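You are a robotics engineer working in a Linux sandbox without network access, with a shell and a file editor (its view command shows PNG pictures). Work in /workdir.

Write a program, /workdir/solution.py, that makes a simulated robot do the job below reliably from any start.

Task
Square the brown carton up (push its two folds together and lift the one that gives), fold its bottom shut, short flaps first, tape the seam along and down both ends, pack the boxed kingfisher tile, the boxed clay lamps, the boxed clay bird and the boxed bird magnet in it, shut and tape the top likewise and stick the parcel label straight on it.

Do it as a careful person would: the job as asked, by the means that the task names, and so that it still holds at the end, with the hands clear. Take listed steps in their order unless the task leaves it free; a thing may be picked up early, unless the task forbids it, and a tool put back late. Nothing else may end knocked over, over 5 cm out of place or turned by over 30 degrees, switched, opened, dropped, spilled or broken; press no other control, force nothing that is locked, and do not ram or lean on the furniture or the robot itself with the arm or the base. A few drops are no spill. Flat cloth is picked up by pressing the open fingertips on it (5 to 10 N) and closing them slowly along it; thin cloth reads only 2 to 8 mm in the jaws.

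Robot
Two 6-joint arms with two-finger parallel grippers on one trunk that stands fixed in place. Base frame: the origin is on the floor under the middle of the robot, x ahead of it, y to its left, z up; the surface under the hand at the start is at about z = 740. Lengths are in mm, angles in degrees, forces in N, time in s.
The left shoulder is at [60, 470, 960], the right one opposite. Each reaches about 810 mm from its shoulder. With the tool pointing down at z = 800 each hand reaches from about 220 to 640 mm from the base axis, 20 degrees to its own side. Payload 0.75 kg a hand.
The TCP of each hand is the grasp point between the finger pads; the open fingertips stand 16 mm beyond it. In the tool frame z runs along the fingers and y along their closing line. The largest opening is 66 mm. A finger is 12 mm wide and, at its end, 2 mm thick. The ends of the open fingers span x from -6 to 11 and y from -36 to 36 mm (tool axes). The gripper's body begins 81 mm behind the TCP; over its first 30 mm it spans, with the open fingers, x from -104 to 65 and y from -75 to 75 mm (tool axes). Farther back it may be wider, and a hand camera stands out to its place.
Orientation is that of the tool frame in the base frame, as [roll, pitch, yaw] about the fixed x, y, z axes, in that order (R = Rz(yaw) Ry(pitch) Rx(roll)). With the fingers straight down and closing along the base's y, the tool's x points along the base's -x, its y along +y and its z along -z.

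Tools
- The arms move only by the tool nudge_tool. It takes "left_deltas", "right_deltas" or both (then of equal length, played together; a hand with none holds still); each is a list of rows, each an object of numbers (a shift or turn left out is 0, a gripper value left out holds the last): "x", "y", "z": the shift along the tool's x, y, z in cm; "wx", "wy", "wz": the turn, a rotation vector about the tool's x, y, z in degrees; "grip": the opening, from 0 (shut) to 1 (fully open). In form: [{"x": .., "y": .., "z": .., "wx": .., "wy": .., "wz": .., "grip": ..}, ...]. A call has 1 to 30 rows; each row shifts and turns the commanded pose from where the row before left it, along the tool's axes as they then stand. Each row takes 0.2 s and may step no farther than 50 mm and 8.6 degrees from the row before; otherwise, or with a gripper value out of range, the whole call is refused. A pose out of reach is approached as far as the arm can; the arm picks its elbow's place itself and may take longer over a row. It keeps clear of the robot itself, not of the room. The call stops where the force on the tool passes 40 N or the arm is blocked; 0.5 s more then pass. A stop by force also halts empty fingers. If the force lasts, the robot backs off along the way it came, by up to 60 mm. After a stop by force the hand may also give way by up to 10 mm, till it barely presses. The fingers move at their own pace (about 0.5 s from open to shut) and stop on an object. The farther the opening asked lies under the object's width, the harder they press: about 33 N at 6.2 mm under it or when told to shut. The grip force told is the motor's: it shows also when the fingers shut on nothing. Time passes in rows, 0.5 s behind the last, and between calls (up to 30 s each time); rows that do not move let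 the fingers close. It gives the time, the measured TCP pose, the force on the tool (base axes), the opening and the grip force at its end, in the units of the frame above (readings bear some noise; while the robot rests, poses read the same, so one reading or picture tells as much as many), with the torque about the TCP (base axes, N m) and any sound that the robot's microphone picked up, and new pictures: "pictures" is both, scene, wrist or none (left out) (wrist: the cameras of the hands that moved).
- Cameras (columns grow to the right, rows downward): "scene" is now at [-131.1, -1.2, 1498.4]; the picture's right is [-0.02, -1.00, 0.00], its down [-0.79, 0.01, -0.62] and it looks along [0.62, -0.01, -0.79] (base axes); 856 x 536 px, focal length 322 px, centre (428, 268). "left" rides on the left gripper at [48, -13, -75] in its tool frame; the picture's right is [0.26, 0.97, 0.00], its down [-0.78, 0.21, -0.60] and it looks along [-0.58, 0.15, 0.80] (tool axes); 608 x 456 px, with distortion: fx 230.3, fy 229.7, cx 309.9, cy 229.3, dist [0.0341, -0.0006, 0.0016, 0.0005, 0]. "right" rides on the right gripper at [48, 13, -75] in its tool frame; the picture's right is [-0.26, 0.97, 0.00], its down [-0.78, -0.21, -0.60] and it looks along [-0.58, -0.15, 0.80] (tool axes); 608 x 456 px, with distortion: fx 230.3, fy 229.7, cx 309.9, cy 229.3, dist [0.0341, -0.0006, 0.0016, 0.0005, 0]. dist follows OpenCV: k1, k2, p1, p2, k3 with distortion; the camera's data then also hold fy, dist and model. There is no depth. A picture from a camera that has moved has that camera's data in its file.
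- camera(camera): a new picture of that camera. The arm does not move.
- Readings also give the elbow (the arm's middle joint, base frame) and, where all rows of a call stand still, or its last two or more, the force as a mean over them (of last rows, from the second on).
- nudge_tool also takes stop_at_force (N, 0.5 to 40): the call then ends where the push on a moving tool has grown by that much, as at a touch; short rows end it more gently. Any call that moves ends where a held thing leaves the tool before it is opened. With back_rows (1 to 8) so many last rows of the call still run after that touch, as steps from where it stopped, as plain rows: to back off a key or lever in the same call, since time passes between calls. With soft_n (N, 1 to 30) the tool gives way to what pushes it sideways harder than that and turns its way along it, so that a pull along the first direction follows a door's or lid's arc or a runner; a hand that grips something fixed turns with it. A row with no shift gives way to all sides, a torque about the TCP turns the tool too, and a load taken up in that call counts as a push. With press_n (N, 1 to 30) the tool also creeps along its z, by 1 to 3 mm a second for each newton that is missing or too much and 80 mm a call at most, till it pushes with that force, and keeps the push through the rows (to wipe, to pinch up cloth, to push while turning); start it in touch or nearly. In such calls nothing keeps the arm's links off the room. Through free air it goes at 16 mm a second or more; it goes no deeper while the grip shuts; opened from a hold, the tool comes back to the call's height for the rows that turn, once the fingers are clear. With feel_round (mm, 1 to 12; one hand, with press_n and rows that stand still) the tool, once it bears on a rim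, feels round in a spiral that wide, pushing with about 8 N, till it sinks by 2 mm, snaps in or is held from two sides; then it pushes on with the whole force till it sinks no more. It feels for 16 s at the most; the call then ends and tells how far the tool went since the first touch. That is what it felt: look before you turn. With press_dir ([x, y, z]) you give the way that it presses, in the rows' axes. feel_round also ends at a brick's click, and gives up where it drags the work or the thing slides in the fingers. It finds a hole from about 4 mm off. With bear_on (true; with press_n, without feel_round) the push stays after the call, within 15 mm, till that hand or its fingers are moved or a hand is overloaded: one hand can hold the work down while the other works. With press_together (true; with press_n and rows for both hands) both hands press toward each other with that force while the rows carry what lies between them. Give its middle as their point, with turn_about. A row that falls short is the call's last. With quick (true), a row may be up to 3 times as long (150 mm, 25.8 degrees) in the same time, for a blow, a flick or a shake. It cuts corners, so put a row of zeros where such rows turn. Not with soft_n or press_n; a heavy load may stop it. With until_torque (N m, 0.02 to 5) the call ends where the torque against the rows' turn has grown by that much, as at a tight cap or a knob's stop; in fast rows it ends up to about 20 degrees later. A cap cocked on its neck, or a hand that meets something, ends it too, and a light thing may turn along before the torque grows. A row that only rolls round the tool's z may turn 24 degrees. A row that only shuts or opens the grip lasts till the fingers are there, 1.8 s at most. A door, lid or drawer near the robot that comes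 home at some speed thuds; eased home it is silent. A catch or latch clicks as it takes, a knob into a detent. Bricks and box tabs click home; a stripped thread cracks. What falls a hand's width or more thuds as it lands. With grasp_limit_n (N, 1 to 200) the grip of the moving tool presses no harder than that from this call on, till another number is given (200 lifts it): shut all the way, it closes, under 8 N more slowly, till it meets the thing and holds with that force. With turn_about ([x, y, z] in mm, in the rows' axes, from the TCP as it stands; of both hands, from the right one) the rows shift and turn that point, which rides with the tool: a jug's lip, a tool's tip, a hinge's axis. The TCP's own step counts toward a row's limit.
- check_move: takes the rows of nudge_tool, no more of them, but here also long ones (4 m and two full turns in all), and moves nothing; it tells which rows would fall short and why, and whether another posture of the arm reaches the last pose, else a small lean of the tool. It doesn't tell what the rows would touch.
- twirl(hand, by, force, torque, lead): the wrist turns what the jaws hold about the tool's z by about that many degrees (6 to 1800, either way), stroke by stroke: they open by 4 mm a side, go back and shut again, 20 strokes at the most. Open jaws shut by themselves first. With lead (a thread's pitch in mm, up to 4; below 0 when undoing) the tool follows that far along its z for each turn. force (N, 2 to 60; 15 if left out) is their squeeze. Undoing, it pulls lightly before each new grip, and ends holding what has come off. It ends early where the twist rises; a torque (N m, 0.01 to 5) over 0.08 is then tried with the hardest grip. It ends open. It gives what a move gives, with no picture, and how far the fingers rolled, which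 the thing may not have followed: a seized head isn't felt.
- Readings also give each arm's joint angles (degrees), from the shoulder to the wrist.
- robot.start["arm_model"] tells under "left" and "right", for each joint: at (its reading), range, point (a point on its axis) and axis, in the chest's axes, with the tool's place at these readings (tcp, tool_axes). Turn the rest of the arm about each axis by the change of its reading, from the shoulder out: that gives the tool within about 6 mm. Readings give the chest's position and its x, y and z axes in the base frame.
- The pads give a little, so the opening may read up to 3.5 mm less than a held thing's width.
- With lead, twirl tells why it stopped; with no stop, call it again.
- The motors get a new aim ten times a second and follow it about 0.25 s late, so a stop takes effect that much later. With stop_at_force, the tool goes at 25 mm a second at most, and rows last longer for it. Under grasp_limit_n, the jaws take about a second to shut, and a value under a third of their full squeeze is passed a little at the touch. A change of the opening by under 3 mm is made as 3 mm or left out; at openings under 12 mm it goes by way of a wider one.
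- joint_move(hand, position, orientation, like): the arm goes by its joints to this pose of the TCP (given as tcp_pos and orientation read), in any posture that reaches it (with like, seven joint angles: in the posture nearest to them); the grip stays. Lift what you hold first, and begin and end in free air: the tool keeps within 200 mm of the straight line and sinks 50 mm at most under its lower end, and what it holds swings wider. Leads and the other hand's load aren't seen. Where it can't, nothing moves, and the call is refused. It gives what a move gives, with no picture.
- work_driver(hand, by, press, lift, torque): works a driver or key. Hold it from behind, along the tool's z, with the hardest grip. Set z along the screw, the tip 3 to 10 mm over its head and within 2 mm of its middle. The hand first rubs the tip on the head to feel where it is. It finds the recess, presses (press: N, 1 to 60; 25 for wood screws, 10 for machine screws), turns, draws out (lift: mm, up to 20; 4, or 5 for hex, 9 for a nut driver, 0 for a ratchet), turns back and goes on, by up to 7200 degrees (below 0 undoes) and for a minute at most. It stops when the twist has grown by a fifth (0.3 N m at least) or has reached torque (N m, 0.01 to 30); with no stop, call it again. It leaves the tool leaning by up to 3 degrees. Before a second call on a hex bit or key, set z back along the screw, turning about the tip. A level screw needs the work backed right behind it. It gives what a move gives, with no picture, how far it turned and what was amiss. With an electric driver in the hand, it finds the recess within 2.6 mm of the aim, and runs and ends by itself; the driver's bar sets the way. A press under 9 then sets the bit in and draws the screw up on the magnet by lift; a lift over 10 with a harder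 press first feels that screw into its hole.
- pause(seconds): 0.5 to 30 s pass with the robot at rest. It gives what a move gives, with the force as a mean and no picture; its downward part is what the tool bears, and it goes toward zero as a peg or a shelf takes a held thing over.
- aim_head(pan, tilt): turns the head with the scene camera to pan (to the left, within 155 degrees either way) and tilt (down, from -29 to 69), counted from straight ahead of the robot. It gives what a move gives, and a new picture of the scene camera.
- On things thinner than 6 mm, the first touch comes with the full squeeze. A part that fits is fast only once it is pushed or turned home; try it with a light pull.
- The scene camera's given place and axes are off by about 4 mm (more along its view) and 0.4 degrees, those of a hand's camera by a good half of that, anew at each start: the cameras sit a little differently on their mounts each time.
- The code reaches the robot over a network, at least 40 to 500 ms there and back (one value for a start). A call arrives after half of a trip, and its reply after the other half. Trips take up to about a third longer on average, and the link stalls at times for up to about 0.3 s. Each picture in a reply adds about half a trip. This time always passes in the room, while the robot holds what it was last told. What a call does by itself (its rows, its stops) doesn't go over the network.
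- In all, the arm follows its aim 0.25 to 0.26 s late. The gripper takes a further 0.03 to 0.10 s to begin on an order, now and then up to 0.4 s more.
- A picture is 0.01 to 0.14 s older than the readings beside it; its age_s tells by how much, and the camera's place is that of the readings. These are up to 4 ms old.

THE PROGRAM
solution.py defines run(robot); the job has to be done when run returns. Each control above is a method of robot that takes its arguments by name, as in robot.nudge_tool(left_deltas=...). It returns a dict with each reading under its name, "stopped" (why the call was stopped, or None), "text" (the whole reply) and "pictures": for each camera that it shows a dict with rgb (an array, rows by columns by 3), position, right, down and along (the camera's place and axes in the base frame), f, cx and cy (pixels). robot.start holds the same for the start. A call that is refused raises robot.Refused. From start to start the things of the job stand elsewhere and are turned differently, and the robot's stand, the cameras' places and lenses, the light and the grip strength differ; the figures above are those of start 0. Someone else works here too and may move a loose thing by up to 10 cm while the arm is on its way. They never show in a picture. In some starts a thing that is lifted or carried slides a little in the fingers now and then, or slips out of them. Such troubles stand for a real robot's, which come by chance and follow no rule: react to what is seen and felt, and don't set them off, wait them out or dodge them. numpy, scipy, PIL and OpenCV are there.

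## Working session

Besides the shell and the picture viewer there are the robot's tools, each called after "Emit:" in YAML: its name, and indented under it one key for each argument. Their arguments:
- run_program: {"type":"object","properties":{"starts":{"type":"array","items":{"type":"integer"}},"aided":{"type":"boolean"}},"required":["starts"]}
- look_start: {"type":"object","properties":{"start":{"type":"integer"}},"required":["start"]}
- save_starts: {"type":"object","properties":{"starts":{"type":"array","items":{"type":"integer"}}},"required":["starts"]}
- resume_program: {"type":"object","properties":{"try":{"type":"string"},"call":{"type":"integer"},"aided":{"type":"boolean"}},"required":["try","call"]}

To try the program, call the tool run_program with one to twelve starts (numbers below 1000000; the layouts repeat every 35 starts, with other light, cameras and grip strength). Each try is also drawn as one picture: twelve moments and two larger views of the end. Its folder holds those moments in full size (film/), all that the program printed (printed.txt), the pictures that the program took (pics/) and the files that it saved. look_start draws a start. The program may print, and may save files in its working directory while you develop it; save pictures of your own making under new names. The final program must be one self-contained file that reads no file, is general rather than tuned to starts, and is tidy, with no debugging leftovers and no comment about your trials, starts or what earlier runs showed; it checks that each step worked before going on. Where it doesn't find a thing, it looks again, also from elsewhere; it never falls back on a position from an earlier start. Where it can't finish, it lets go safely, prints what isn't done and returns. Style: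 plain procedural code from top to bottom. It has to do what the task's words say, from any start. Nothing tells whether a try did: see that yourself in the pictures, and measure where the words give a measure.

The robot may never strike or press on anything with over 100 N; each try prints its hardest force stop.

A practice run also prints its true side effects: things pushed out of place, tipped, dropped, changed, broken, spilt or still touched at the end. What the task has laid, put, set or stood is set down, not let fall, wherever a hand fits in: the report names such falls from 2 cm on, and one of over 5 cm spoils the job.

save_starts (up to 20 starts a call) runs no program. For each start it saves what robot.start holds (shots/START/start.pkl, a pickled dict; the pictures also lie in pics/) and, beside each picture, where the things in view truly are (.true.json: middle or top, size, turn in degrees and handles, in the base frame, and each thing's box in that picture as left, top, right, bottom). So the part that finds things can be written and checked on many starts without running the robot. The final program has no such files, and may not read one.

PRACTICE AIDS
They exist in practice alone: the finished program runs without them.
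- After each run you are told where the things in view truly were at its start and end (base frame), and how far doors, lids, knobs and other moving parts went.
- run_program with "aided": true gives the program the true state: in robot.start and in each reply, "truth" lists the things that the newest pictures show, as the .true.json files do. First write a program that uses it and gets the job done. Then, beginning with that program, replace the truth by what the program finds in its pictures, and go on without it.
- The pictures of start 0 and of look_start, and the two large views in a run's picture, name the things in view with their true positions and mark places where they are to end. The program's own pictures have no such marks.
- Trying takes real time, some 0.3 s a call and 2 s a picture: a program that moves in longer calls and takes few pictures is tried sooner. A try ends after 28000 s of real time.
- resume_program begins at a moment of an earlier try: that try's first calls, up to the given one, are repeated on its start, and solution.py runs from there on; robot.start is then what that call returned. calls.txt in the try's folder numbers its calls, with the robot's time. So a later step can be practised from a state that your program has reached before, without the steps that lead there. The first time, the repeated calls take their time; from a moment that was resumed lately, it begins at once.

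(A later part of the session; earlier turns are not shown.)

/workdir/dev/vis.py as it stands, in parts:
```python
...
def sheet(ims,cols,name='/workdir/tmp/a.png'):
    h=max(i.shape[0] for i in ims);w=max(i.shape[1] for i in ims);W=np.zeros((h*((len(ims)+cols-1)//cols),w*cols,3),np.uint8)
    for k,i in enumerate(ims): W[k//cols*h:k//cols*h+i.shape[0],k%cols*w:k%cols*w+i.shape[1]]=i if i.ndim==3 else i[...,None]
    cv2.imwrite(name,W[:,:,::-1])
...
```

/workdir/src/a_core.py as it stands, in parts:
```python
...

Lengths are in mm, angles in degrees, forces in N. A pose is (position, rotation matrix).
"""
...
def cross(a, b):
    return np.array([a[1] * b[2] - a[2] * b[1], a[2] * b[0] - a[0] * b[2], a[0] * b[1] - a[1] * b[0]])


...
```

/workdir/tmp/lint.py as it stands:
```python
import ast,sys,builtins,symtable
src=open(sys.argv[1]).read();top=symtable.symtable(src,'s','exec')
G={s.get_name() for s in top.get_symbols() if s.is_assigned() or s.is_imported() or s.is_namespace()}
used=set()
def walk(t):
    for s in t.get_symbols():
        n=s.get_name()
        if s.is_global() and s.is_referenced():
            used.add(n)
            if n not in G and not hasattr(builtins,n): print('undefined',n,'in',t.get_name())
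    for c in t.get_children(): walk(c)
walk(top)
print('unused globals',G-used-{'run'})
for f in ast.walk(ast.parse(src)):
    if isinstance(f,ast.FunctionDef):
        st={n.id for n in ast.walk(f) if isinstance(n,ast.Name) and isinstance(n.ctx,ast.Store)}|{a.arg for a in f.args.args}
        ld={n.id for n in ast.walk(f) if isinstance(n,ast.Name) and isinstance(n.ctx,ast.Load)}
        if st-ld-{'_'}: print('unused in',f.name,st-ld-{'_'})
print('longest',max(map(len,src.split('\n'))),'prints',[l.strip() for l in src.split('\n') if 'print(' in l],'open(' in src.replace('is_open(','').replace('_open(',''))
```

View /workdir/runs/089_start1006/film.png

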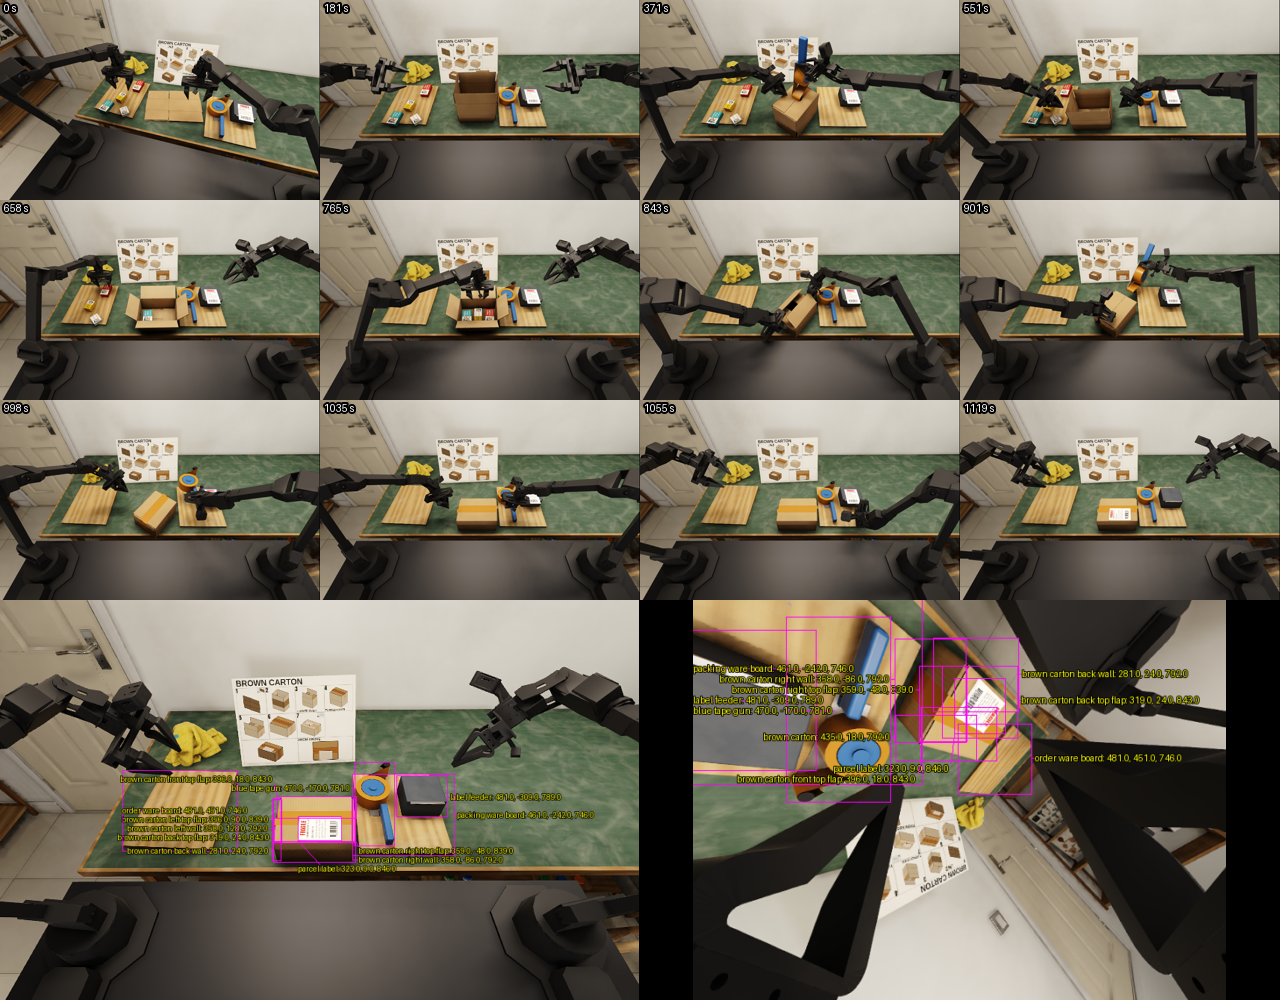

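```bash
cd /workdir && cat > tmp/sheet.py <<'EOF'
# usage: sheet.py out run...  : per run packed carton, final top, left end, right end
import sys,glob,json,cv2,numpy as np,re
def load(f):
    d=json.load(open(f[:-3]+'json'));return cv2.imread(f),d
def virt(f,p,half,size=250,gain=True):
    im,d=load(f);eye=np.array(d['position']);A=np.column_stack([d['right'],d['down'],d['along']])
    z=np.array(p,float)-eye;dist=np.linalg.norm(z);z/=dist;x=np.cross(z,[0,0,1.]);x/=np.linalg.norm(x);y=np.cross(z,x)
    u,v=np.meshgrid(*[np.linspace(-1,1,size)*half/dist]*2);L=(z+u[...,None]*x+v[...,None]*y)@A
    a,b=L[...,0]/L[...,2],L[...,1]/L[...,2];k=d.get('dist',[0]*5);r=a*a+b*b;g=1+k[0]*r+k[1]*r*r
    o=cv2.remap(im,(a*g*d['f']+d['cx']).astype('f4'),(b*g*d.get('fy',d['f'])+d['cy']).astype('f4'),cv2.INTER_CUBIC)
    return (255*(o/255.)**0.7).astype('u1') if gain else o
rows=[]
for run in sys.argv[2:]:
    F=lambda c:sorted(glob.glob('/workdir/runs/%s/pics/*_%s.png'%(run,c)),key=lambda f:int(f.split('/')[-1].split('_')[0]))
    S=F('scene');best=None
    def count(f):
        h=cv2.cvtColor(virt(f,[360,10,770],95,120,False),cv2.COLOR_BGR2HSV).astype(int);H,s,v=h[...,0]*2,h[...,1],h[...,2]
        return min(((H>155)&(H<195)&(s>45)).sum(),(((H<15)|(H>345))&(s>90)&(v>60)).sum(),((H>46)&(H<62)&(s>150)).sum()*2)
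    good=[f for f in S[len(S)//3:] if count(f)>25];packed=good[-1] if good else S[-1]
    # the last look at the goods: first picture of the last group that shows three colours
    tiles=[virt(good[-2] if len(good)>1 else packed,[360,15,790],150),virt(S[-1],[358,20,830],150),virt(F('left')[-1],[358,125,800],135),virt(F('right')[-1],[358,-90,800],135)]
    cv2.putText(tiles[0],run.split('start')[1],(4,20),0,.7,(255,0,255),2);rows.append(np.hstack(tiles))
cv2.imwrite(sys.argv[1],np.vstack(rows))
EOF
python tmp/sheet.py tmp/s1.png 089_start100{0,1,2,3}; python tmp/sheet.py tmp/s2.png 089_start100{4,5,6,7}; python tmp/sheet.py tmp/s3.png 089_start100{8,9} 089_start101{0,1}
```

```text
(no output)
```

View /workdir/tmp/s1.png

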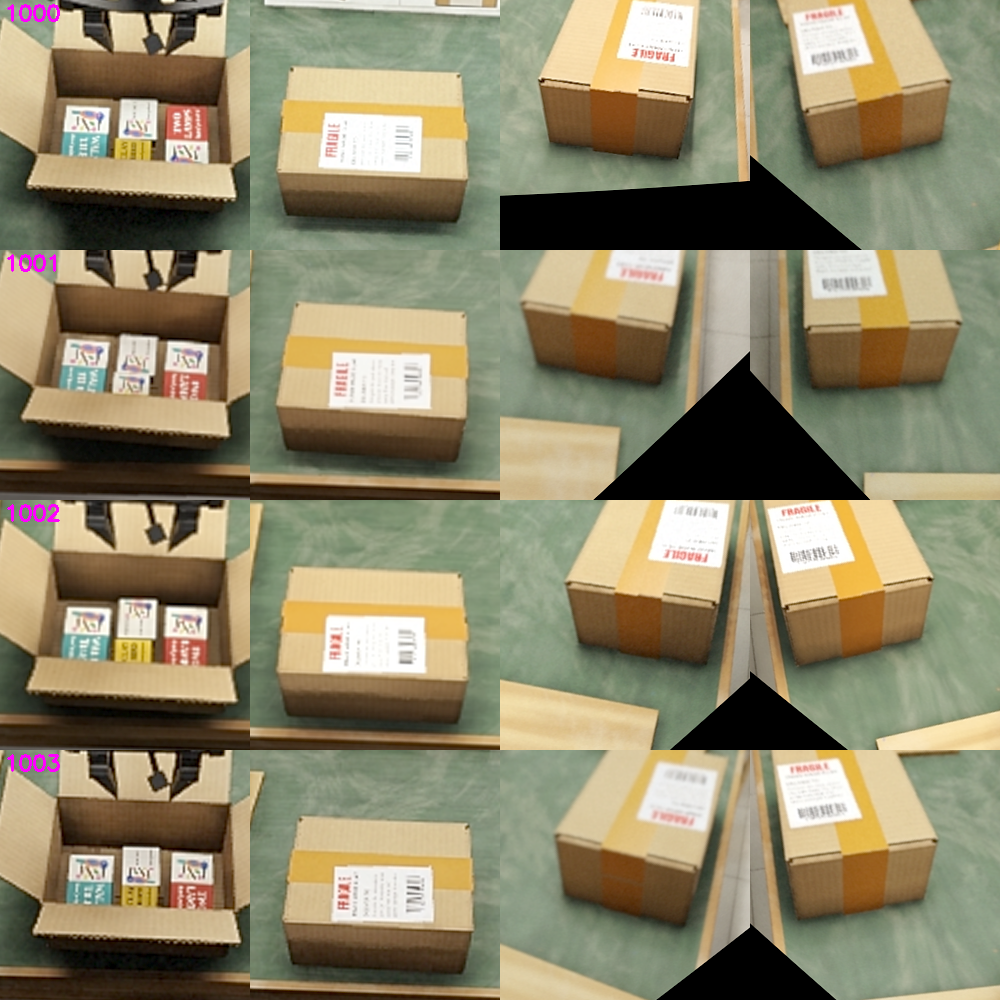

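View /workdir/tmp/s2.png

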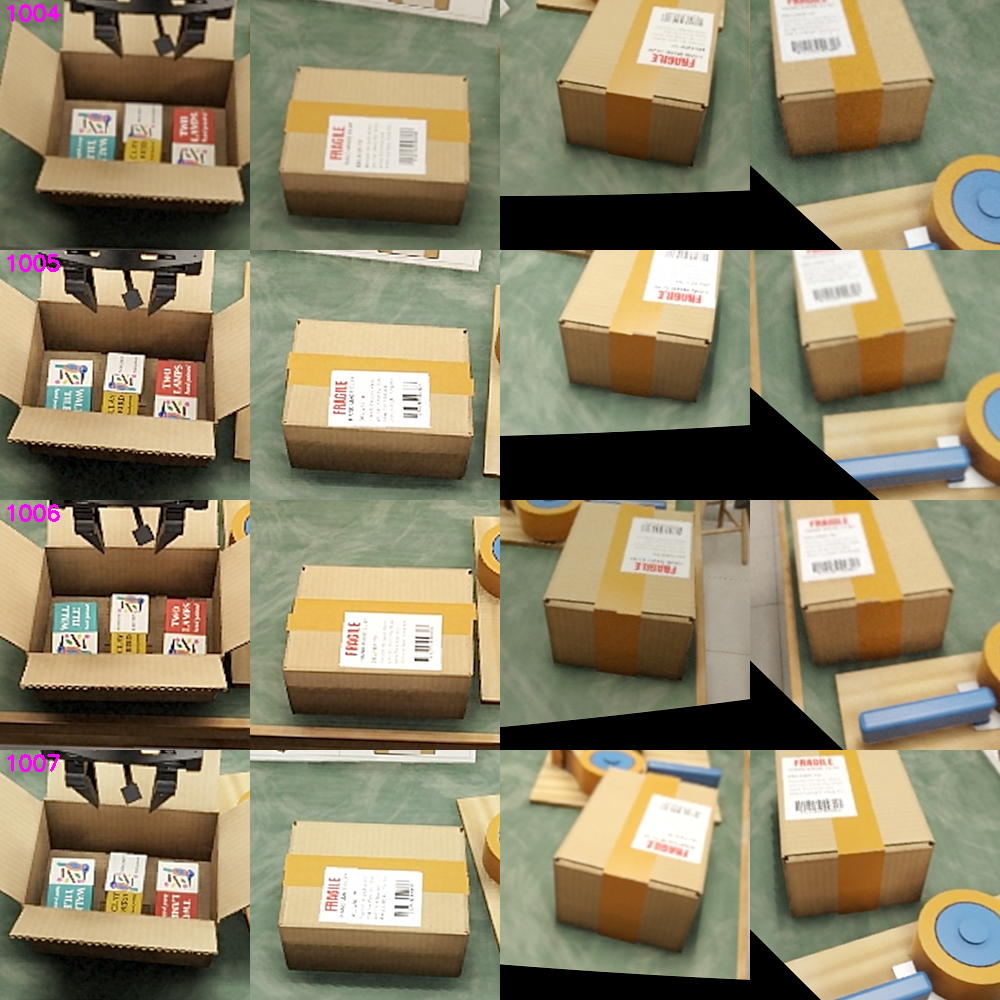

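View /workdir/tmp/s3.png

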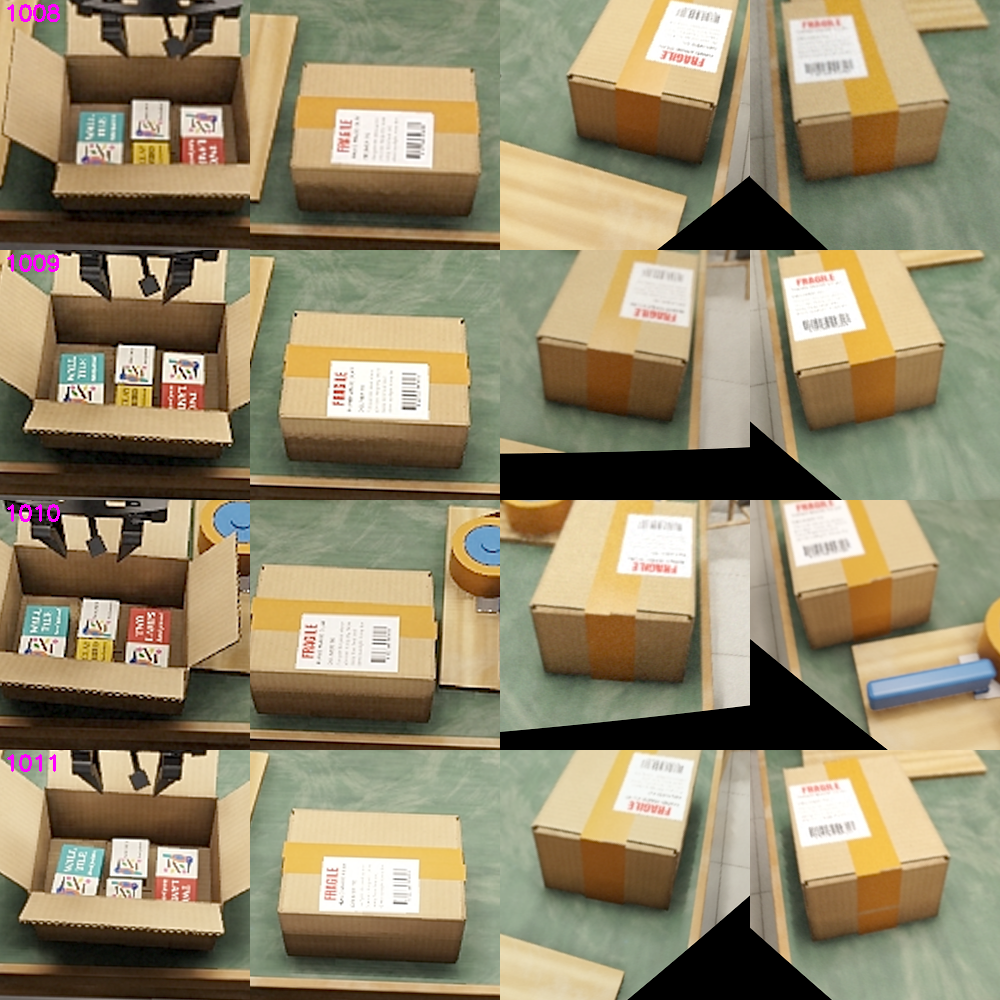

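```bash
cd /workdir && cmp solution.py tmp/solution_089.py && echo same && python tmp/lint.py solution.py; wc -l solution.py; cat tmp/sheet.py; ls
```

```text
same
unused globals {'pack'}
longest 165 prints ['print("The", hand, "hand could not be cleared:", reason)', 'print("Stopped:", reason)', 'print("Not done:", ", ".join(NOW.flaws + undone))'] False
2299 solution.py
# usage: sheet.py out run...  : per run packed carton, final top, left end, right end
import sys,glob,json,cv2,numpy as np,re
def load(f):
    d=json.load(open(f[:-3]+'json'));return cv2.imread(f),d
def virt(f,p,half,size=250,gain=True):
    im,d=load(f);eye=np.array(d['position']);A=np.column_stack([d['right'],d['down'],d['along']])
    z=np.array(p,float)-eye;dist=np.linalg.norm(z);z/=dist;x=np.cross(z,[0,0,1.]);x/=np.linalg.norm(x);y=np.cross(z,x)
    u,v=np.meshgrid(*[np.linspace(-1,1,size)*half/dist]*2);L=(z+u[...,None]*x+v[...,None]*y)@A
    a,b=L[...,0]/L[...,2],L[...,1]/L[...,2];k=d.get('dist',[0]*5);r=a*a+b*b;g=1+k[0]*r+k[1]*r*r
    o=cv2.remap(im,(a*g*d['f']+d['cx']).astype('f4'),(b*g*d.get('fy',d['f'])+d['cy']).astype('f4'),cv2.INTER_CUBIC)
    return (255*(o/255.)**0.7).astype('u1') if gain else o
rows=[]
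for run in sys.argv[2:]:
    F=lambda c:sorted(glob.glob('/workdir/runs/%s/pics/*_%s.png'%(run,c)),key=lambda f:int(f.split('/')[-1].split('_')[0]))
    S=F('scene');best=None
    def count(f):
        h=cv2.cvtColor(virt(f,[360,10,770],95,120,False),cv2.COLOR_BGR2HSV).astype(int);H,s,v=h[...,0]*2,h[...,1],h[...,2]
        return min(((H>155)&(H<195)&(s>45)).sum(),(((H<15)|(H>345))&(s>90)&(v>60)).sum(),((H>46)&(H<62)&(s>150)).sum()*2)
    good=[f for f in S[len(S)//3:] if count(f)>25];packed=good[-1] if good else S[-1]
    # the last look at the goods: first picture of the last group that shows three colours
    tiles=[virt(good[-2] if len(good)>1 else packed,[360,15,790],150),virt(S[-1],[358,20,830],150),virt(F('left')[-1],[358,125,800],135),virt(F('right')[-1],[358,-90,800],135)]
    cv2.putText(tiles[0],run.split('start')[1],(4,20),0,.7,(255,0,255),2);rows.append(np.hstack(tiles))
cv2.imwrite(sys.argv[1],np.vstack(rows))
dev
pics
runs
shots
solution.py
src
start0
state
tmp
```

Emit:
run_program:
  starts: [1012,1013,1014,1015,1016,1017,1018,1019,1020,1021,1022,1023]

```text
start 1012: the program ran to its end; ended at 3094 s after 1927 calls; force stops 1, the hardest at 42 N; side effects: none; picture: runs/090_start1012/film.png
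truly, at the start (base frame, mm): brown carton middle [454.0, 88.0, 742.0], turned -97.0 degrees; boxed kingfisher tile middle [595.0, 258.0, 765.0], turned -110.0 degrees; brown carton inside top [410.0, 94.0, 818.0], turned -97.0 degrees; boxed clay lamps middle [595.0, 420.0, 767.0], turned -29.0 degrees; boxed clay bird middle [480.0, 435.0, 770.0], turned -140.0 degrees; boxed bird magnet middle [345.0, 452.0, 763.0], turned -25.0 degrees; parcel label middle [486.0, -397.0, 827.0], turned -86.0 degrees; brown carton back bottom flap middle [348.0, -50.0, 751.0], turned to 0.0 degrees (shut 90.0, open 0.0); brown carton back wall middle [436.0, -60.0, 751.0], turned to 178.0 degrees (shut 90.0, open 0.0); brown carton front bottom flap middle [366.0, 99.0, 742.0], turned to 0.0 degrees (shut 90.0, open 0.0); brown carton left bottom flap middle [373.0, 129.0, 748.0], turned to 0.0 degrees (shut 90.0, open 0.0); order ware board middle [476.0, 389.0, 746.0], turned -98.0 degrees; brown carton back top flap middle [524.0, -71.0, 751.0], turned to 0.0 degrees (shut 90.0, open 0.0); brown carton left wall middle [458.0, 118.0, 748.0], turned to 2.0 degrees (shut 90.0, open 0.0); brown carton front top flap middle [542.0, 78.0, 742.0], turned to 0.0 degrees (shut 90.0, open 0.0); brown carton left top flap middle [542.0, 108.0, 748.0], turned to 0.0 degrees (shut 90.0, open 0.0)
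truly, at the end (base frame, mm): brown carton middle [429.0, 28.0, 792.0], turned -38.0 degrees; boxed clay lamps middle [436.0, -75.0, 762.0], turned -132.0 degrees; boxed bird magnet middle [407.0, -9.0, 755.0], turned 52.0 degrees; parcel label middle [490.0, -396.0, 827.0], turned -87.0 degrees; blue tape gun middle [534.0, -243.0, 781.0], turned 13.0 degrees; brown carton left top flap middle [327.0, 9.0, 840.0], turned to 88.7 degrees (shut 90.0, open 0.0); brown carton back top flap middle [338.0, -86.0, 880.0], turned to 11.8 degrees (shut 90.0, open 0.0); brown carton front top flap middle [411.0, 5.0, 868.0], turned to 49.7 degrees (shut 90.0, open 0.0); packing ware board middle [481.0, -330.0, 746.0], turned -87.0 degrees; label feeder middle [516.0, -394.0, 789.0], turned -87.0 degrees; brown carton right wall middle [466.0, -98.0, 792.0], turned to 90.6 degrees (shut 90.0, open 0.0); brown carton left wall middle [297.0, 33.0, 792.0], turned to 90.6 degrees (shut 90.0, open 0.0); brown carton right top flap middle [436.0, -74.0, 841.0], turned to 87.5 degrees (shut 90.0, open 0.0); brown carton back wall middle [334.0, -93.0, 792.0], turned to 89.4 degrees (shut 90.0, open 0.0); brown carton right bottom flap middle [436.0, -74.0, 745.0], turned to 89.7 degrees (shut 90.0, open 0.0); brown carton back bottom flap middle [357.0, -62.0, 742.0], turned to 90.0 degrees (shut 90.0, open 0.0)
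truly, parts that move: brown carton back bottom flap turns from 90 (shut) to 0 (open) degrees: 0 at the start, -2.1 to 90.3 on the way, 90 at the end; brown carton back wall turns from 90 (shut) to 0 (open) degrees: 178 at the start, 45 to 178 on the way, 89.4 at the end; brown carton front bottom flap turns from 90 (shut) to 0 (open) degrees: 0 at the start, 0 to 90.3 on the way, 90 at the end; brown carton left bottom flap turns from 90 (shut) to 0 (open) degrees: 0 at the start, -1.3 to 146.3 on the way, 89.7 at the end; brown carton back top flap turns from 90 (shut) to 0 (open) degrees: 0 at the start, -107.5 to 56.2 on the way, 11.8 at the end; brown carton left wall turns from 90 (shut) to 0 (open) degrees: 2 at the start, 2 to 135 on the way, 90.6 at the end; brown carton front top flap turns from 90 (shut) to 0 (open) degrees: 0 at the start, -101.2 to 90.8 on the way, 49.7 at the end; brown carton left top flap turns from 90 (shut) to 0 (open) degrees: 0 at the start, -77.3 to 146.4 on the way, 88.7 at the end
Stopped: a move was stopped: stopped in row 8 (right hand): the force on the tool passed its limit at 42 N (the readings are from after the stop); the commanded pose is now the measured one
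Not done: tape the top, stick the label on, look the label over

start 1013: the program ran to its end; ended at 1025 s after 645 calls; force stops 0; side effects: none; picture: runs/090_start1013/film.png
truly, at the start (base frame, mm): brown carton middle [463.0, 39.0, 742.0], turned -90.0 degrees; boxed kingfisher tile middle [334.0, 392.0, 765.0], turned 84.0 degrees; brown carton inside top [418.0, 39.0, 818.0], turned -90.0 degrees; boxed clay lamps middle [482.0, 283.0, 767.0], turned -133.0 degrees; boxed clay bird middle [335.0, 261.0, 770.0], turned 53.0 degrees; boxed bird magnet middle [521.0, 439.0, 763.0], turned 111.0 degrees; parcel label middle [465.0, -427.0, 827.0], turned -93.0 degrees; brown carton back bottom flap middle [374.0, -111.0, 751.0], turned to 0.0 degrees (shut 90.0, open 0.0); brown carton front bottom flap middle [374.0, 39.0, 742.0], turned to 0.0 degrees (shut 90.0, open 0.0); brown carton left bottom flap middle [378.0, 69.0, 748.0], turned to 0.0 degrees (shut 90.0, open 0.0); brown carton back wall middle [463.0, -111.0, 751.0], turned to 178.0 degrees (shut 90.0, open 0.0); brown carton left wall middle [463.0, 69.0, 748.0], turned to 2.0 degrees (shut 90.0, open 0.0); order ware board middle [466.0, 331.0, 746.0], turned -92.0 degrees; brown carton back top flap middle [551.0, -111.0, 751.0], turned to 0.0 degrees (shut 90.0, open 0.0); brown carton front top flap middle [552.0, 39.0, 742.0], turned to 0.0 degrees (shut 90.0, open 0.0); brown carton left top flap middle [548.0, 69.0, 748.0], turned to 0.0 degrees (shut 90.0, open 0.0)
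truly, at the end (base frame, mm): brown carton middle [435.0, 14.0, 792.0], turned -91.0 degrees; parcel label middle [325.0, 10.0, 845.0], turned 1.0 degrees; brown carton right top flap middle [357.0, -53.0, 839.0], turned to 90.0 degrees (shut 90.0, open 0.0); brown carton left top flap middle [359.0, 84.0, 839.0], turned to 90.0 degrees (shut 90.0, open 0.0); blue tape gun middle [462.0, -293.0, 781.0], turned -2.0 degrees; brown carton right wall middle [356.0, -92.0, 792.0], turned to 89.8 degrees (shut 90.0, open 0.0); brown carton left wall middle [359.0, 122.0, 792.0], turned to 89.8 degrees (shut 90.0, open 0.0); order ware board middle [466.0, 331.0, 746.0], turned -92.0 degrees; label feeder middle [491.0, -428.0, 789.0], turned -93.0 degrees; packing ware board middle [463.0, -361.0, 746.0], turned -93.0 degrees; brown carton back top flap middle [319.0, 16.0, 843.0], turned to 90.2 degrees (shut 90.0, open 0.0); brown carton front top flap middle [396.0, 15.0, 843.0], turned to 90.3 degrees (shut 90.0, open 0.0); brown carton back wall middle [281.0, 16.0, 792.0], turned to 90.2 degrees (shut 90.0, open 0.0)
truly, parts that move: brown carton back bottom flap turns from 90 (shut) to 0 (open) degrees: 0 at the start, -0.4 to 90.3 on the way, 90.1 at the end; brown carton front bottom flap turns from 90 (shut) to 0 (open) degrees: 0 at the start, -0.7 to 90.3 on the way, 90 at the end; brown carton left bottom flap turns from 90 (shut) to 0 (open) degrees: 0 at the start, -0.2 to 144.6 on the way, 89.7 at the end; brown carton back wall turns from 90 (shut) to 0 (open) degrees: 178 at the start, 45 to 178 on the way, 90.2 at the end; brown carton left wall turns from 90 (shut) to 0 (open) degrees: 2 at the start, 2 to 135 on the way, 89.8 at the end; brown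 carton back top flap turns from 90 (shut) to 0 (open) degrees: 0 at the start, -100.3 to 90.3 on the way, 90.2 at the end; brown carton front top flap turns from 90 (shut) to 0 (open) degrees: 0 at the start, -98 to 90.3 on the way, 90.3 at the end; brown carton left top flap turns from 90 (shut) to 0 (open) degrees: 0 at the start, -75.4 to 145.3 on the way, 90 at the end

start 1014: the program ran to its end; ended at 1497 s after 850 calls; force stops 0; side effects: none; picture: runs/090_start1014/film.png
truly, at the start (base frame, mm): brown carton middle [449.0, 169.0, 742.0], turned -101.0 degrees; boxed kingfisher tile middle [372.0, 353.0, 765.0], turned 78.0 degrees; brown carton inside top [405.0, 177.0, 818.0], turned -101.0 degrees; boxed clay lamps middle [535.0, 414.0, 767.0], turned -1.0 degrees; boxed clay bird middle [379.0, 467.0, 770.0], turned 153.0 degrees; boxed bird magnet middle [477.0, 578.0, 763.0], turned -52.0 degrees; parcel label middle [477.0, -339.0, 827.0], turned -85.0 degrees; brown carton back bottom flap middle [332.0, 39.0, 751.0], turned to 0.0 degrees (shut 90.0, open 0.0); brown carton back wall middle [419.0, 22.0, 751.0], turned to 178.0 degrees (shut 90.0, open 0.0); brown carton front bottom flap middle [362.0, 186.0, 742.0], turned to 0.0 degrees (shut 90.0, open 0.0); brown carton left bottom flap middle [371.0, 215.0, 748.0], turned to 0.0 degrees (shut 90.0, open 0.0); brown carton back top flap middle [506.0, 4.0, 751.0], turned to 0.0 degrees (shut 90.0, open 0.0); brown carton left wall middle [455.0, 198.0, 748.0], turned to 2.0 degrees (shut 90.0, open 0.0); brown carton front top flap middle [536.0, 151.0, 742.0], turned to 0.0 degrees (shut 90.0, open 0.0); blue tape gun middle [460.0, -207.0, 781.0],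 turned 5.0 degrees; brown carton left top flap middle [538.0, 181.0, 748.0], turned to 0.0 degrees (shut 90.0, open 0.0)
truly, at the end (base frame, mm): brown carton middle [276.0, 11.0, 792.0], turned 88.0 degrees; parcel label middle [322.0, 2.0, 845.0], turned 0.0 degrees; brown carton left top flap middle [350.0, -58.0, 839.0], turned to 90.0 degrees (shut 90.0, open 0.0); brown carton right top flap middle [356.0, 80.0, 839.0], turned to 90.0 degrees (shut 90.0, open 0.0); label feeder middle [503.0, -336.0, 789.0], turned -85.0 degrees; brown carton left wall middle [350.0, -96.0, 792.0], turned to 88.4 degrees (shut 90.0, open 0.0); brown carton right wall middle [356.0, 118.0, 792.0], turned to 88.4 degrees (shut 90.0, open 0.0); blue tape gun middle [462.0, -200.0, 781.0], turned 7.0 degrees; packing ware board middle [467.0, -273.0, 746.0], turned -85.0 degrees; brown carton front top flap middle [314.0, 10.0, 843.0], turned to 90.2 degrees (shut 90.0, open 0.0); brown carton back top flap middle [392.0, 12.0, 843.0], turned to 90.3 degrees (shut 90.0, open 0.0); order ware board middle [470.0, 446.0, 746.0], turned -91.0 degrees; brown carton back wall middle [430.0, 11.0, 792.0], turned to 91.6 degrees (shut 90.0, open 0.0)
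truly, parts that move: brown carton back bottom flap turns from 90 (shut) to 0 (open) degrees: 0 at the start, -4.2 to 90.3 on the way, 90.1 at the end; brown carton back wall turns from 90 (shut) to 0 (open) degrees: 178 at the start, 45 to 178 on the way, 91.6 at the end; brown carton front bottom flap turns from 90 (shut) to 0 (open) degrees: 0 at the start, 0 to 90.3 on the way, 90.1 at the end; brown carton left bottom flap turns from 90 (shut) to 0 (open) degrees: 0 at the start, -0.4 to 145.6 on the way, 89.8 at the end; brown carton back top flap turns from 90 (shut) to 0 (open) degrees: 0 at the start, -99.6 to 90.3 on the way, 90.3 at the end; brown carton left wall turns from 90 (shut) to 0 (open) degrees: 2 at the start, 2 to 135 on the way, 88.4 at the end; brown carton front top flap turns from 90 (shut) to 0 (open) degrees: 0 at the start, -100.2 to 90.3 on the way, 90.2 at the end; brown carton left top flap turns from 90 (shut) to 0 (open) degrees: 0 at the start, -76.8 to 147.9 on the way, 90 at the end

start 1015: the program ran to its end; ended at 1192 s after 666 calls; force stops 0; side effects: none; picture: runs/090_start1015/film.png
truly, at the start (base frame, mm): brown carton middle [466.0, 71.0, 742.0], turned -82.0 degrees; boxed kingfisher tile middle [572.0, 309.0, 765.0], turned 146.0 degrees; brown carton inside top [422.0, 64.0, 818.0], turned -82.0 degrees; boxed clay lamps middle [358.0, 320.0, 767.0], turned 78.0 degrees; boxed clay bird middle [467.0, 449.0, 770.0], turned 152.0 degrees; boxed bird magnet middle [559.0, 403.0, 763.0], turned 101.0 degrees; parcel label middle [482.0, -431.0, 827.0], turned -93.0 degrees; order ware board middle [487.0, 341.0, 746.0], turned -93.0 degrees; brown carton back bottom flap middle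 [399.0, -90.0, 751.0], turned to 0.0 degrees (shut 90.0, open 0.0); brown carton front bottom flap middle [378.0, 58.0, 742.0], turned to 0.0 degrees (shut 90.0, open 0.0); brown carton left bottom flap middle [378.0, 89.0, 748.0], turned to 0.0 degrees (shut 90.0, open 0.0); brown carton left wall middle [462.0, 100.0, 748.0], turned to 2.0 degrees (shut 90.0, open 0.0); brown carton back wall middle [487.0, -78.0, 751.0], turned to 178.0 degrees (shut 90.0, open 0.0); brown carton left top flap middle [546.0, 112.0, 748.0], turned to 0.0 degrees (shut 90.0, open 0.0); brown carton front top flap middle [554.0, 83.0, 742.0], turned to 0.0 degrees (shut 90.0, open 0.0); brown carton back top flap middle [575.0, -66.0, 751.0], turned to 0.0 degrees (shut 90.0, open 0.0)
truly, at the end (base frame, mm): brown carton middle [435.0, 15.0, 792.0], turned -91.0 degrees; parcel label middle [329.0, 10.0, 845.0], turned -2.0 degrees; brown carton right top flap middle [356.0, -54.0, 839.0], turned to 90.0 degrees (shut 90.0, open 0.0); brown carton left top flap middle [361.0, 83.0, 839.0], turned to 90.0 degrees (shut 90.0, open 0.0); brown carton right wall middle [356.0, -92.0, 792.0], turned to 88.1 degrees (shut 90.0, open 0.0); brown carton left wall middle [361.0, 121.0, 792.0], turned to 88.1 degrees (shut 90.0, open 0.0); blue tape gun middle [486.0, -295.0, 781.0], turned -3.0 degrees; order ware board middle [487.0, 341.0, 746.0], turned -93.0 degrees; label feeder middle [508.0, -432.0, 789.0], turned -93.0 degrees; brown carton back top flap middle [320.0, 13.0, 843.0], turned to 90.3 degrees (shut 90.0, open 0.0); packing ware board middle [480.0, -364.0, 746.0], turned -93.0 degrees; brown carton front top flap middle [397.0, 16.0, 843.0], turned to 90.3 degrees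 (shut 90.0, open 0.0); brown carton back wall middle [282.0, 14.0, 792.0], turned to 91.9 degrees (shut 90.0, open 0.0)
truly, parts that move: brown carton back bottom flap turns from 90 (shut) to 0 (open) degrees: 0 at the start, 0 to 90.3 on the way, 90.1 at the end; brown carton front bottom flap turns from 90 (shut) to 0 (open) degrees: 0 at the start, 0 to 90.3 on the way, 90 at the end; brown carton left bottom flap turns from 90 (shut) to 0 (open) degrees: 0 at the start, -4.7 to 146.2 on the way, 89.8 at the end; brown carton left wall turns from 90 (shut) to 0 (open) degrees: 2 at the start, 2 to 131 on the way, 88.1 at the end; brown carton back wall turns from 90 (shut) to 0 (open) degrees: 178 at the start, 49.1 to 178 on the way, 91.9 at the end; brown carton left top flap turns from 90 (shut) to 0 (open) degrees: 0 at the start, -75.9 to 144.2 on the way, 90 at the end; brown carton front top flap turns from 90 (shut) to 0 (open) degrees: 0 at the start, -99.9 to 90.3 on the way, 90.3 at the end; brown carton back top flap turns from 90 (shut) to 0 (open) degrees: 0 at the start, -101.4 to 90.3 on the way, 90.3 at the end

start 1016: the program ran to its end; ended at 1227 s after 664 calls; force stops 0; side effects: none; picture: runs/090_start1016/film.png
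truly, at the start (base frame, mm): brown carton middle [426.0, 110.0, 742.0], turned -88.0 degrees; boxed kingfisher tile middle [507.0, 516.0, 765.0], turned 157.0 degrees; brown carton inside top [382.0, 109.0, 818.0], turned -88.0 degrees; boxed clay lamps middle [310.0, 370.0, 767.0], turned 96.0 degrees; boxed clay bird middle [347.0, 485.0, 770.0], turned -3.0 degrees; boxed bird magnet middle [396.0, 339.0, 763.0], turned 55.0 degrees; parcel label middle [429.0, -378.0, 827.0], turned -92.0 degrees; brown carton back bottom flap middle [343.0, -43.0, 751.0], turned to 0.0 degrees (shut 90.0, open 0.0); brown carton front bottom flap middle [338.0, 107.0, 742.0], turned to 0.0 degrees (shut 90.0, open 0.0); brown carton left bottom flap middle [340.0, 137.0, 748.0], turned to 0.0 degrees (shut 90.0, open 0.0); brown carton back wall middle [432.0, -40.0, 751.0], turned to 178.0 degrees (shut 90.0, open 0.0); brown carton left wall middle [425.0, 140.0, 748.0], turned to 2.0 degrees (shut 90.0, open 0.0); brown carton back top flap middle [521.0, -36.0, 751.0], turned to 0.0 degrees (shut 90.0, open 0.0); brown carton front top flap middle [515.0, 114.0, 742.0], turned to 0.0 degrees (shut 90.0, open 0.0); brown carton left top flap middle [510.0, 144.0, 748.0], turned to 0.0 degrees (shut 90.0, open 0.0); order ware board middle [430.0, 384.0, 746.0], turned -88.0 degrees
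truly, at the end (base frame, mm): brown carton middle [431.0, 19.0, 792.0], turned -90.0 degrees; parcel label middle [322.0, 23.0, 845.0], turned -1.0 degrees; blue tape gun middle [425.0, -247.0, 781.0], turned -3.0 degrees; brown carton right top flap middle [354.0, -50.0, 839.0], turned to 89.9 degrees (shut 90.0, open 0.0); label feeder middle [456.0, -379.0, 789.0], turned -92.0 degrees; brown carton left top flap middle [354.0, 87.0, 839.0], turned to 89.9 degrees (shut 90.0, open 0.0); brown carton right wall middle [354.0, -89.0, 792.0], turned to 89.4 degrees (shut 90.0, open 0.0); brown carton left wall middle [354.0, 125.0, 792.0], turned to 89.4 degrees (shut 90.0, open 0.0); packing ware board middle [427.0, -312.0, 746.0], turned -92.0 degrees; order ware board middle [430.0, 384.0, 746.0], turned -88.0 degrees; brown carton back top flap middle [316.0, 18.0, 843.0], turned to 90.2 degrees (shut 90.0, open 0.0); brown carton front top flap middle [393.0, 19.0, 843.0], turned to 90.3 degrees (shut 90.0, open 0.0); brown carton back wall middle [277.0, 17.0, 792.0], turned to 90.6 degrees (shut 90.0, open 0.0)
truly, parts that move: brown carton back bottom flap turns from 90 (shut) to 0 (open) degrees: 0 at the start, -2.8 to 90.3 on the way, 90.1 at the end; brown carton front bottom flap turns from 90 (shut) to 0 (open) degrees: 0 at the start, -1.6 to 90.3 on the way, 90 at the end; brown carton left bottom flap turns from 90 (shut) to 0 (open) degrees: 0 at the start, -0.7 to 147.5 on the way, 89.7 at the end; brown carton back wall turns from 90 (shut) to 0 (open) degrees: 178 at the start, 45 to 178 on the way, 90.6 at the end; brown carton left wall turns from 90 (shut) to 0 (open) degrees: 2 at the start, 2 to 135 on the way, 89.4 at the end; brown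 carton back top flap turns from 90 (shut) to 0 (open) degrees: 0 at the start, -99 to 90.3 on the way, 90.2 at the end; brown carton front top flap turns from 90 (shut) to 0 (open) degrees: 0 at the start, -98.8 to 90.3 on the way, 90.3 at the end; brown carton left top flap turns from 90 (shut) to 0 (open) degrees: 0 at the start, -76.4 to 144.8 on the way, 89.9 at the end

start 1017: the program ran to its end; ended at 1160 s after 674 calls; force stops 0; side effects: none; picture: runs/090_start1017/film.png
truly, at the start (base frame, mm): brown carton middle [427.0, 198.0, 742.0], turned -83.0 degrees; boxed kingfisher tile middle [319.0, 405.0, 765.0], turned -72.0 degrees; brown carton inside top [382.0, 193.0, 818.0], turned -83.0 degrees; boxed clay lamps middle [528.0, 418.0, 767.0], turned 177.0 degrees; boxed clay bird middle [359.0, 514.0, 770.0], turned 142.0 degrees; boxed bird magnet middle [520.0, 492.0, 763.0], turned -14.0 degrees; parcel label middle [451.0, -274.0, 827.0], turned -86.0 degrees; brown carton back bottom flap middle [357.0, 39.0, 751.0], turned to 0.0 degrees (shut 90.0, open 0.0); brown carton back wall middle [445.0, 50.0, 751.0], turned to 178.0 degrees (shut 90.0, open 0.0); brown carton front bottom flap middle [338.0, 187.0, 742.0], turned to 0.0 degrees (shut 90.0, open 0.0); brown carton left bottom flap middle [339.0, 218.0, 748.0], turned to 0.0 degrees (shut 90.0, open 0.0); order ware board middle [425.0, 479.0, 746.0], turned -95.0 degrees; blue tape gun middle [435.0, -142.0, 781.0], turned 4.0 degrees; brown carton left wall middle [423.0, 228.0, 748.0], turned to 2.0 degrees (shut 90.0, open 0.0); brown carton back top flap middle [533.0, 61.0, 751.0], turned to 0.0 degrees (shut 90.0, open 0.0); brown carton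 front top flap middle [515.0, 209.0, 742.0], turned to 0.0 degrees (shut 90.0, open 0.0)
truly, at the end (base frame, mm): brown carton middle [432.0, 46.0, 792.0], turned -91.0 degrees; parcel label middle [321.0, 41.0, 845.0], turned 0.0 degrees; brown carton right top flap middle [354.0, -23.0, 839.0], turned to 90.0 degrees (shut 90.0, open 0.0); label feeder middle [476.0, -272.0, 789.0], turned -86.0 degrees; brown carton left top flap middle [357.0, 115.0, 839.0], turned to 90.0 degrees (shut 90.0, open 0.0); brown carton right wall middle [354.0, -61.0, 792.0], turned to 89.2 degrees (shut 90.0, open 0.0); blue tape gun middle [428.0, -142.0, 781.0], turned 4.0 degrees; brown carton left wall middle [357.0, 153.0, 792.0], turned to 89.2 degrees (shut 90.0, open 0.0); packing ware board middle [441.0, -208.0, 746.0], turned -86.0 degrees; order ware board middle [425.0, 479.0, 746.0], turned -95.0 degrees; brown carton back top flap middle [317.0, 46.0, 843.0], turned to 90.2 degrees (shut 90.0, open 0.0); brown carton front top flap middle [394.0, 46.0, 843.0], turned to 90.3 degrees (shut 90.0, open 0.0); brown carton back wall middle [278.0, 46.0, 792.0], turned to 90.8 degrees (shut 90.0, open 0.0)
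truly, parts that move: brown carton back bottom flap turns from 90 (shut) to 0 (open) degrees: 0 at the start, -0.1 to 90.3 on the way, 90.1 at the end; brown carton back wall turns from 90 (shut) to 0 (open) degrees: 178 at the start, 48.1 to 178 on the way, 90.8 at the end; brown carton front bottom flap turns from 90 (shut) to 0 (open) degrees: 0 at the start, 0 to 90.3 on the way, 90 at the end; brown carton left bottom flap turns from 90 (shut) to 0 (open) degrees: 0 at the start, -6.3 to 146.9 on the way, 89.8 at the end; brown carton left wall turns from 90 (shut) to 0 (open) degrees: 2 at the start, 2 to 131.9 on the way, 89.2 at the end; brown carton back top flap turns from 90 (shut) to 0 (open) degrees: 0 at the start, -96.6 to 90.3 on the way, 90.2 at the end; brown carton front top flap turns from 90 (shut) to 0 (open) degrees: 0 at the start, -101.4 to 90.3 on the way, 90.3 at the end; brown carton left top flap turns from 90 (shut) to 0 (open) degrees: 0 at the start, -78.1 to 147.4 on the way, 90 at the end

start 1018: the program ran to its end; ended at 1103 s after 669 calls; force stops 0; side effects: none; picture: runs/090_start1018/film.png
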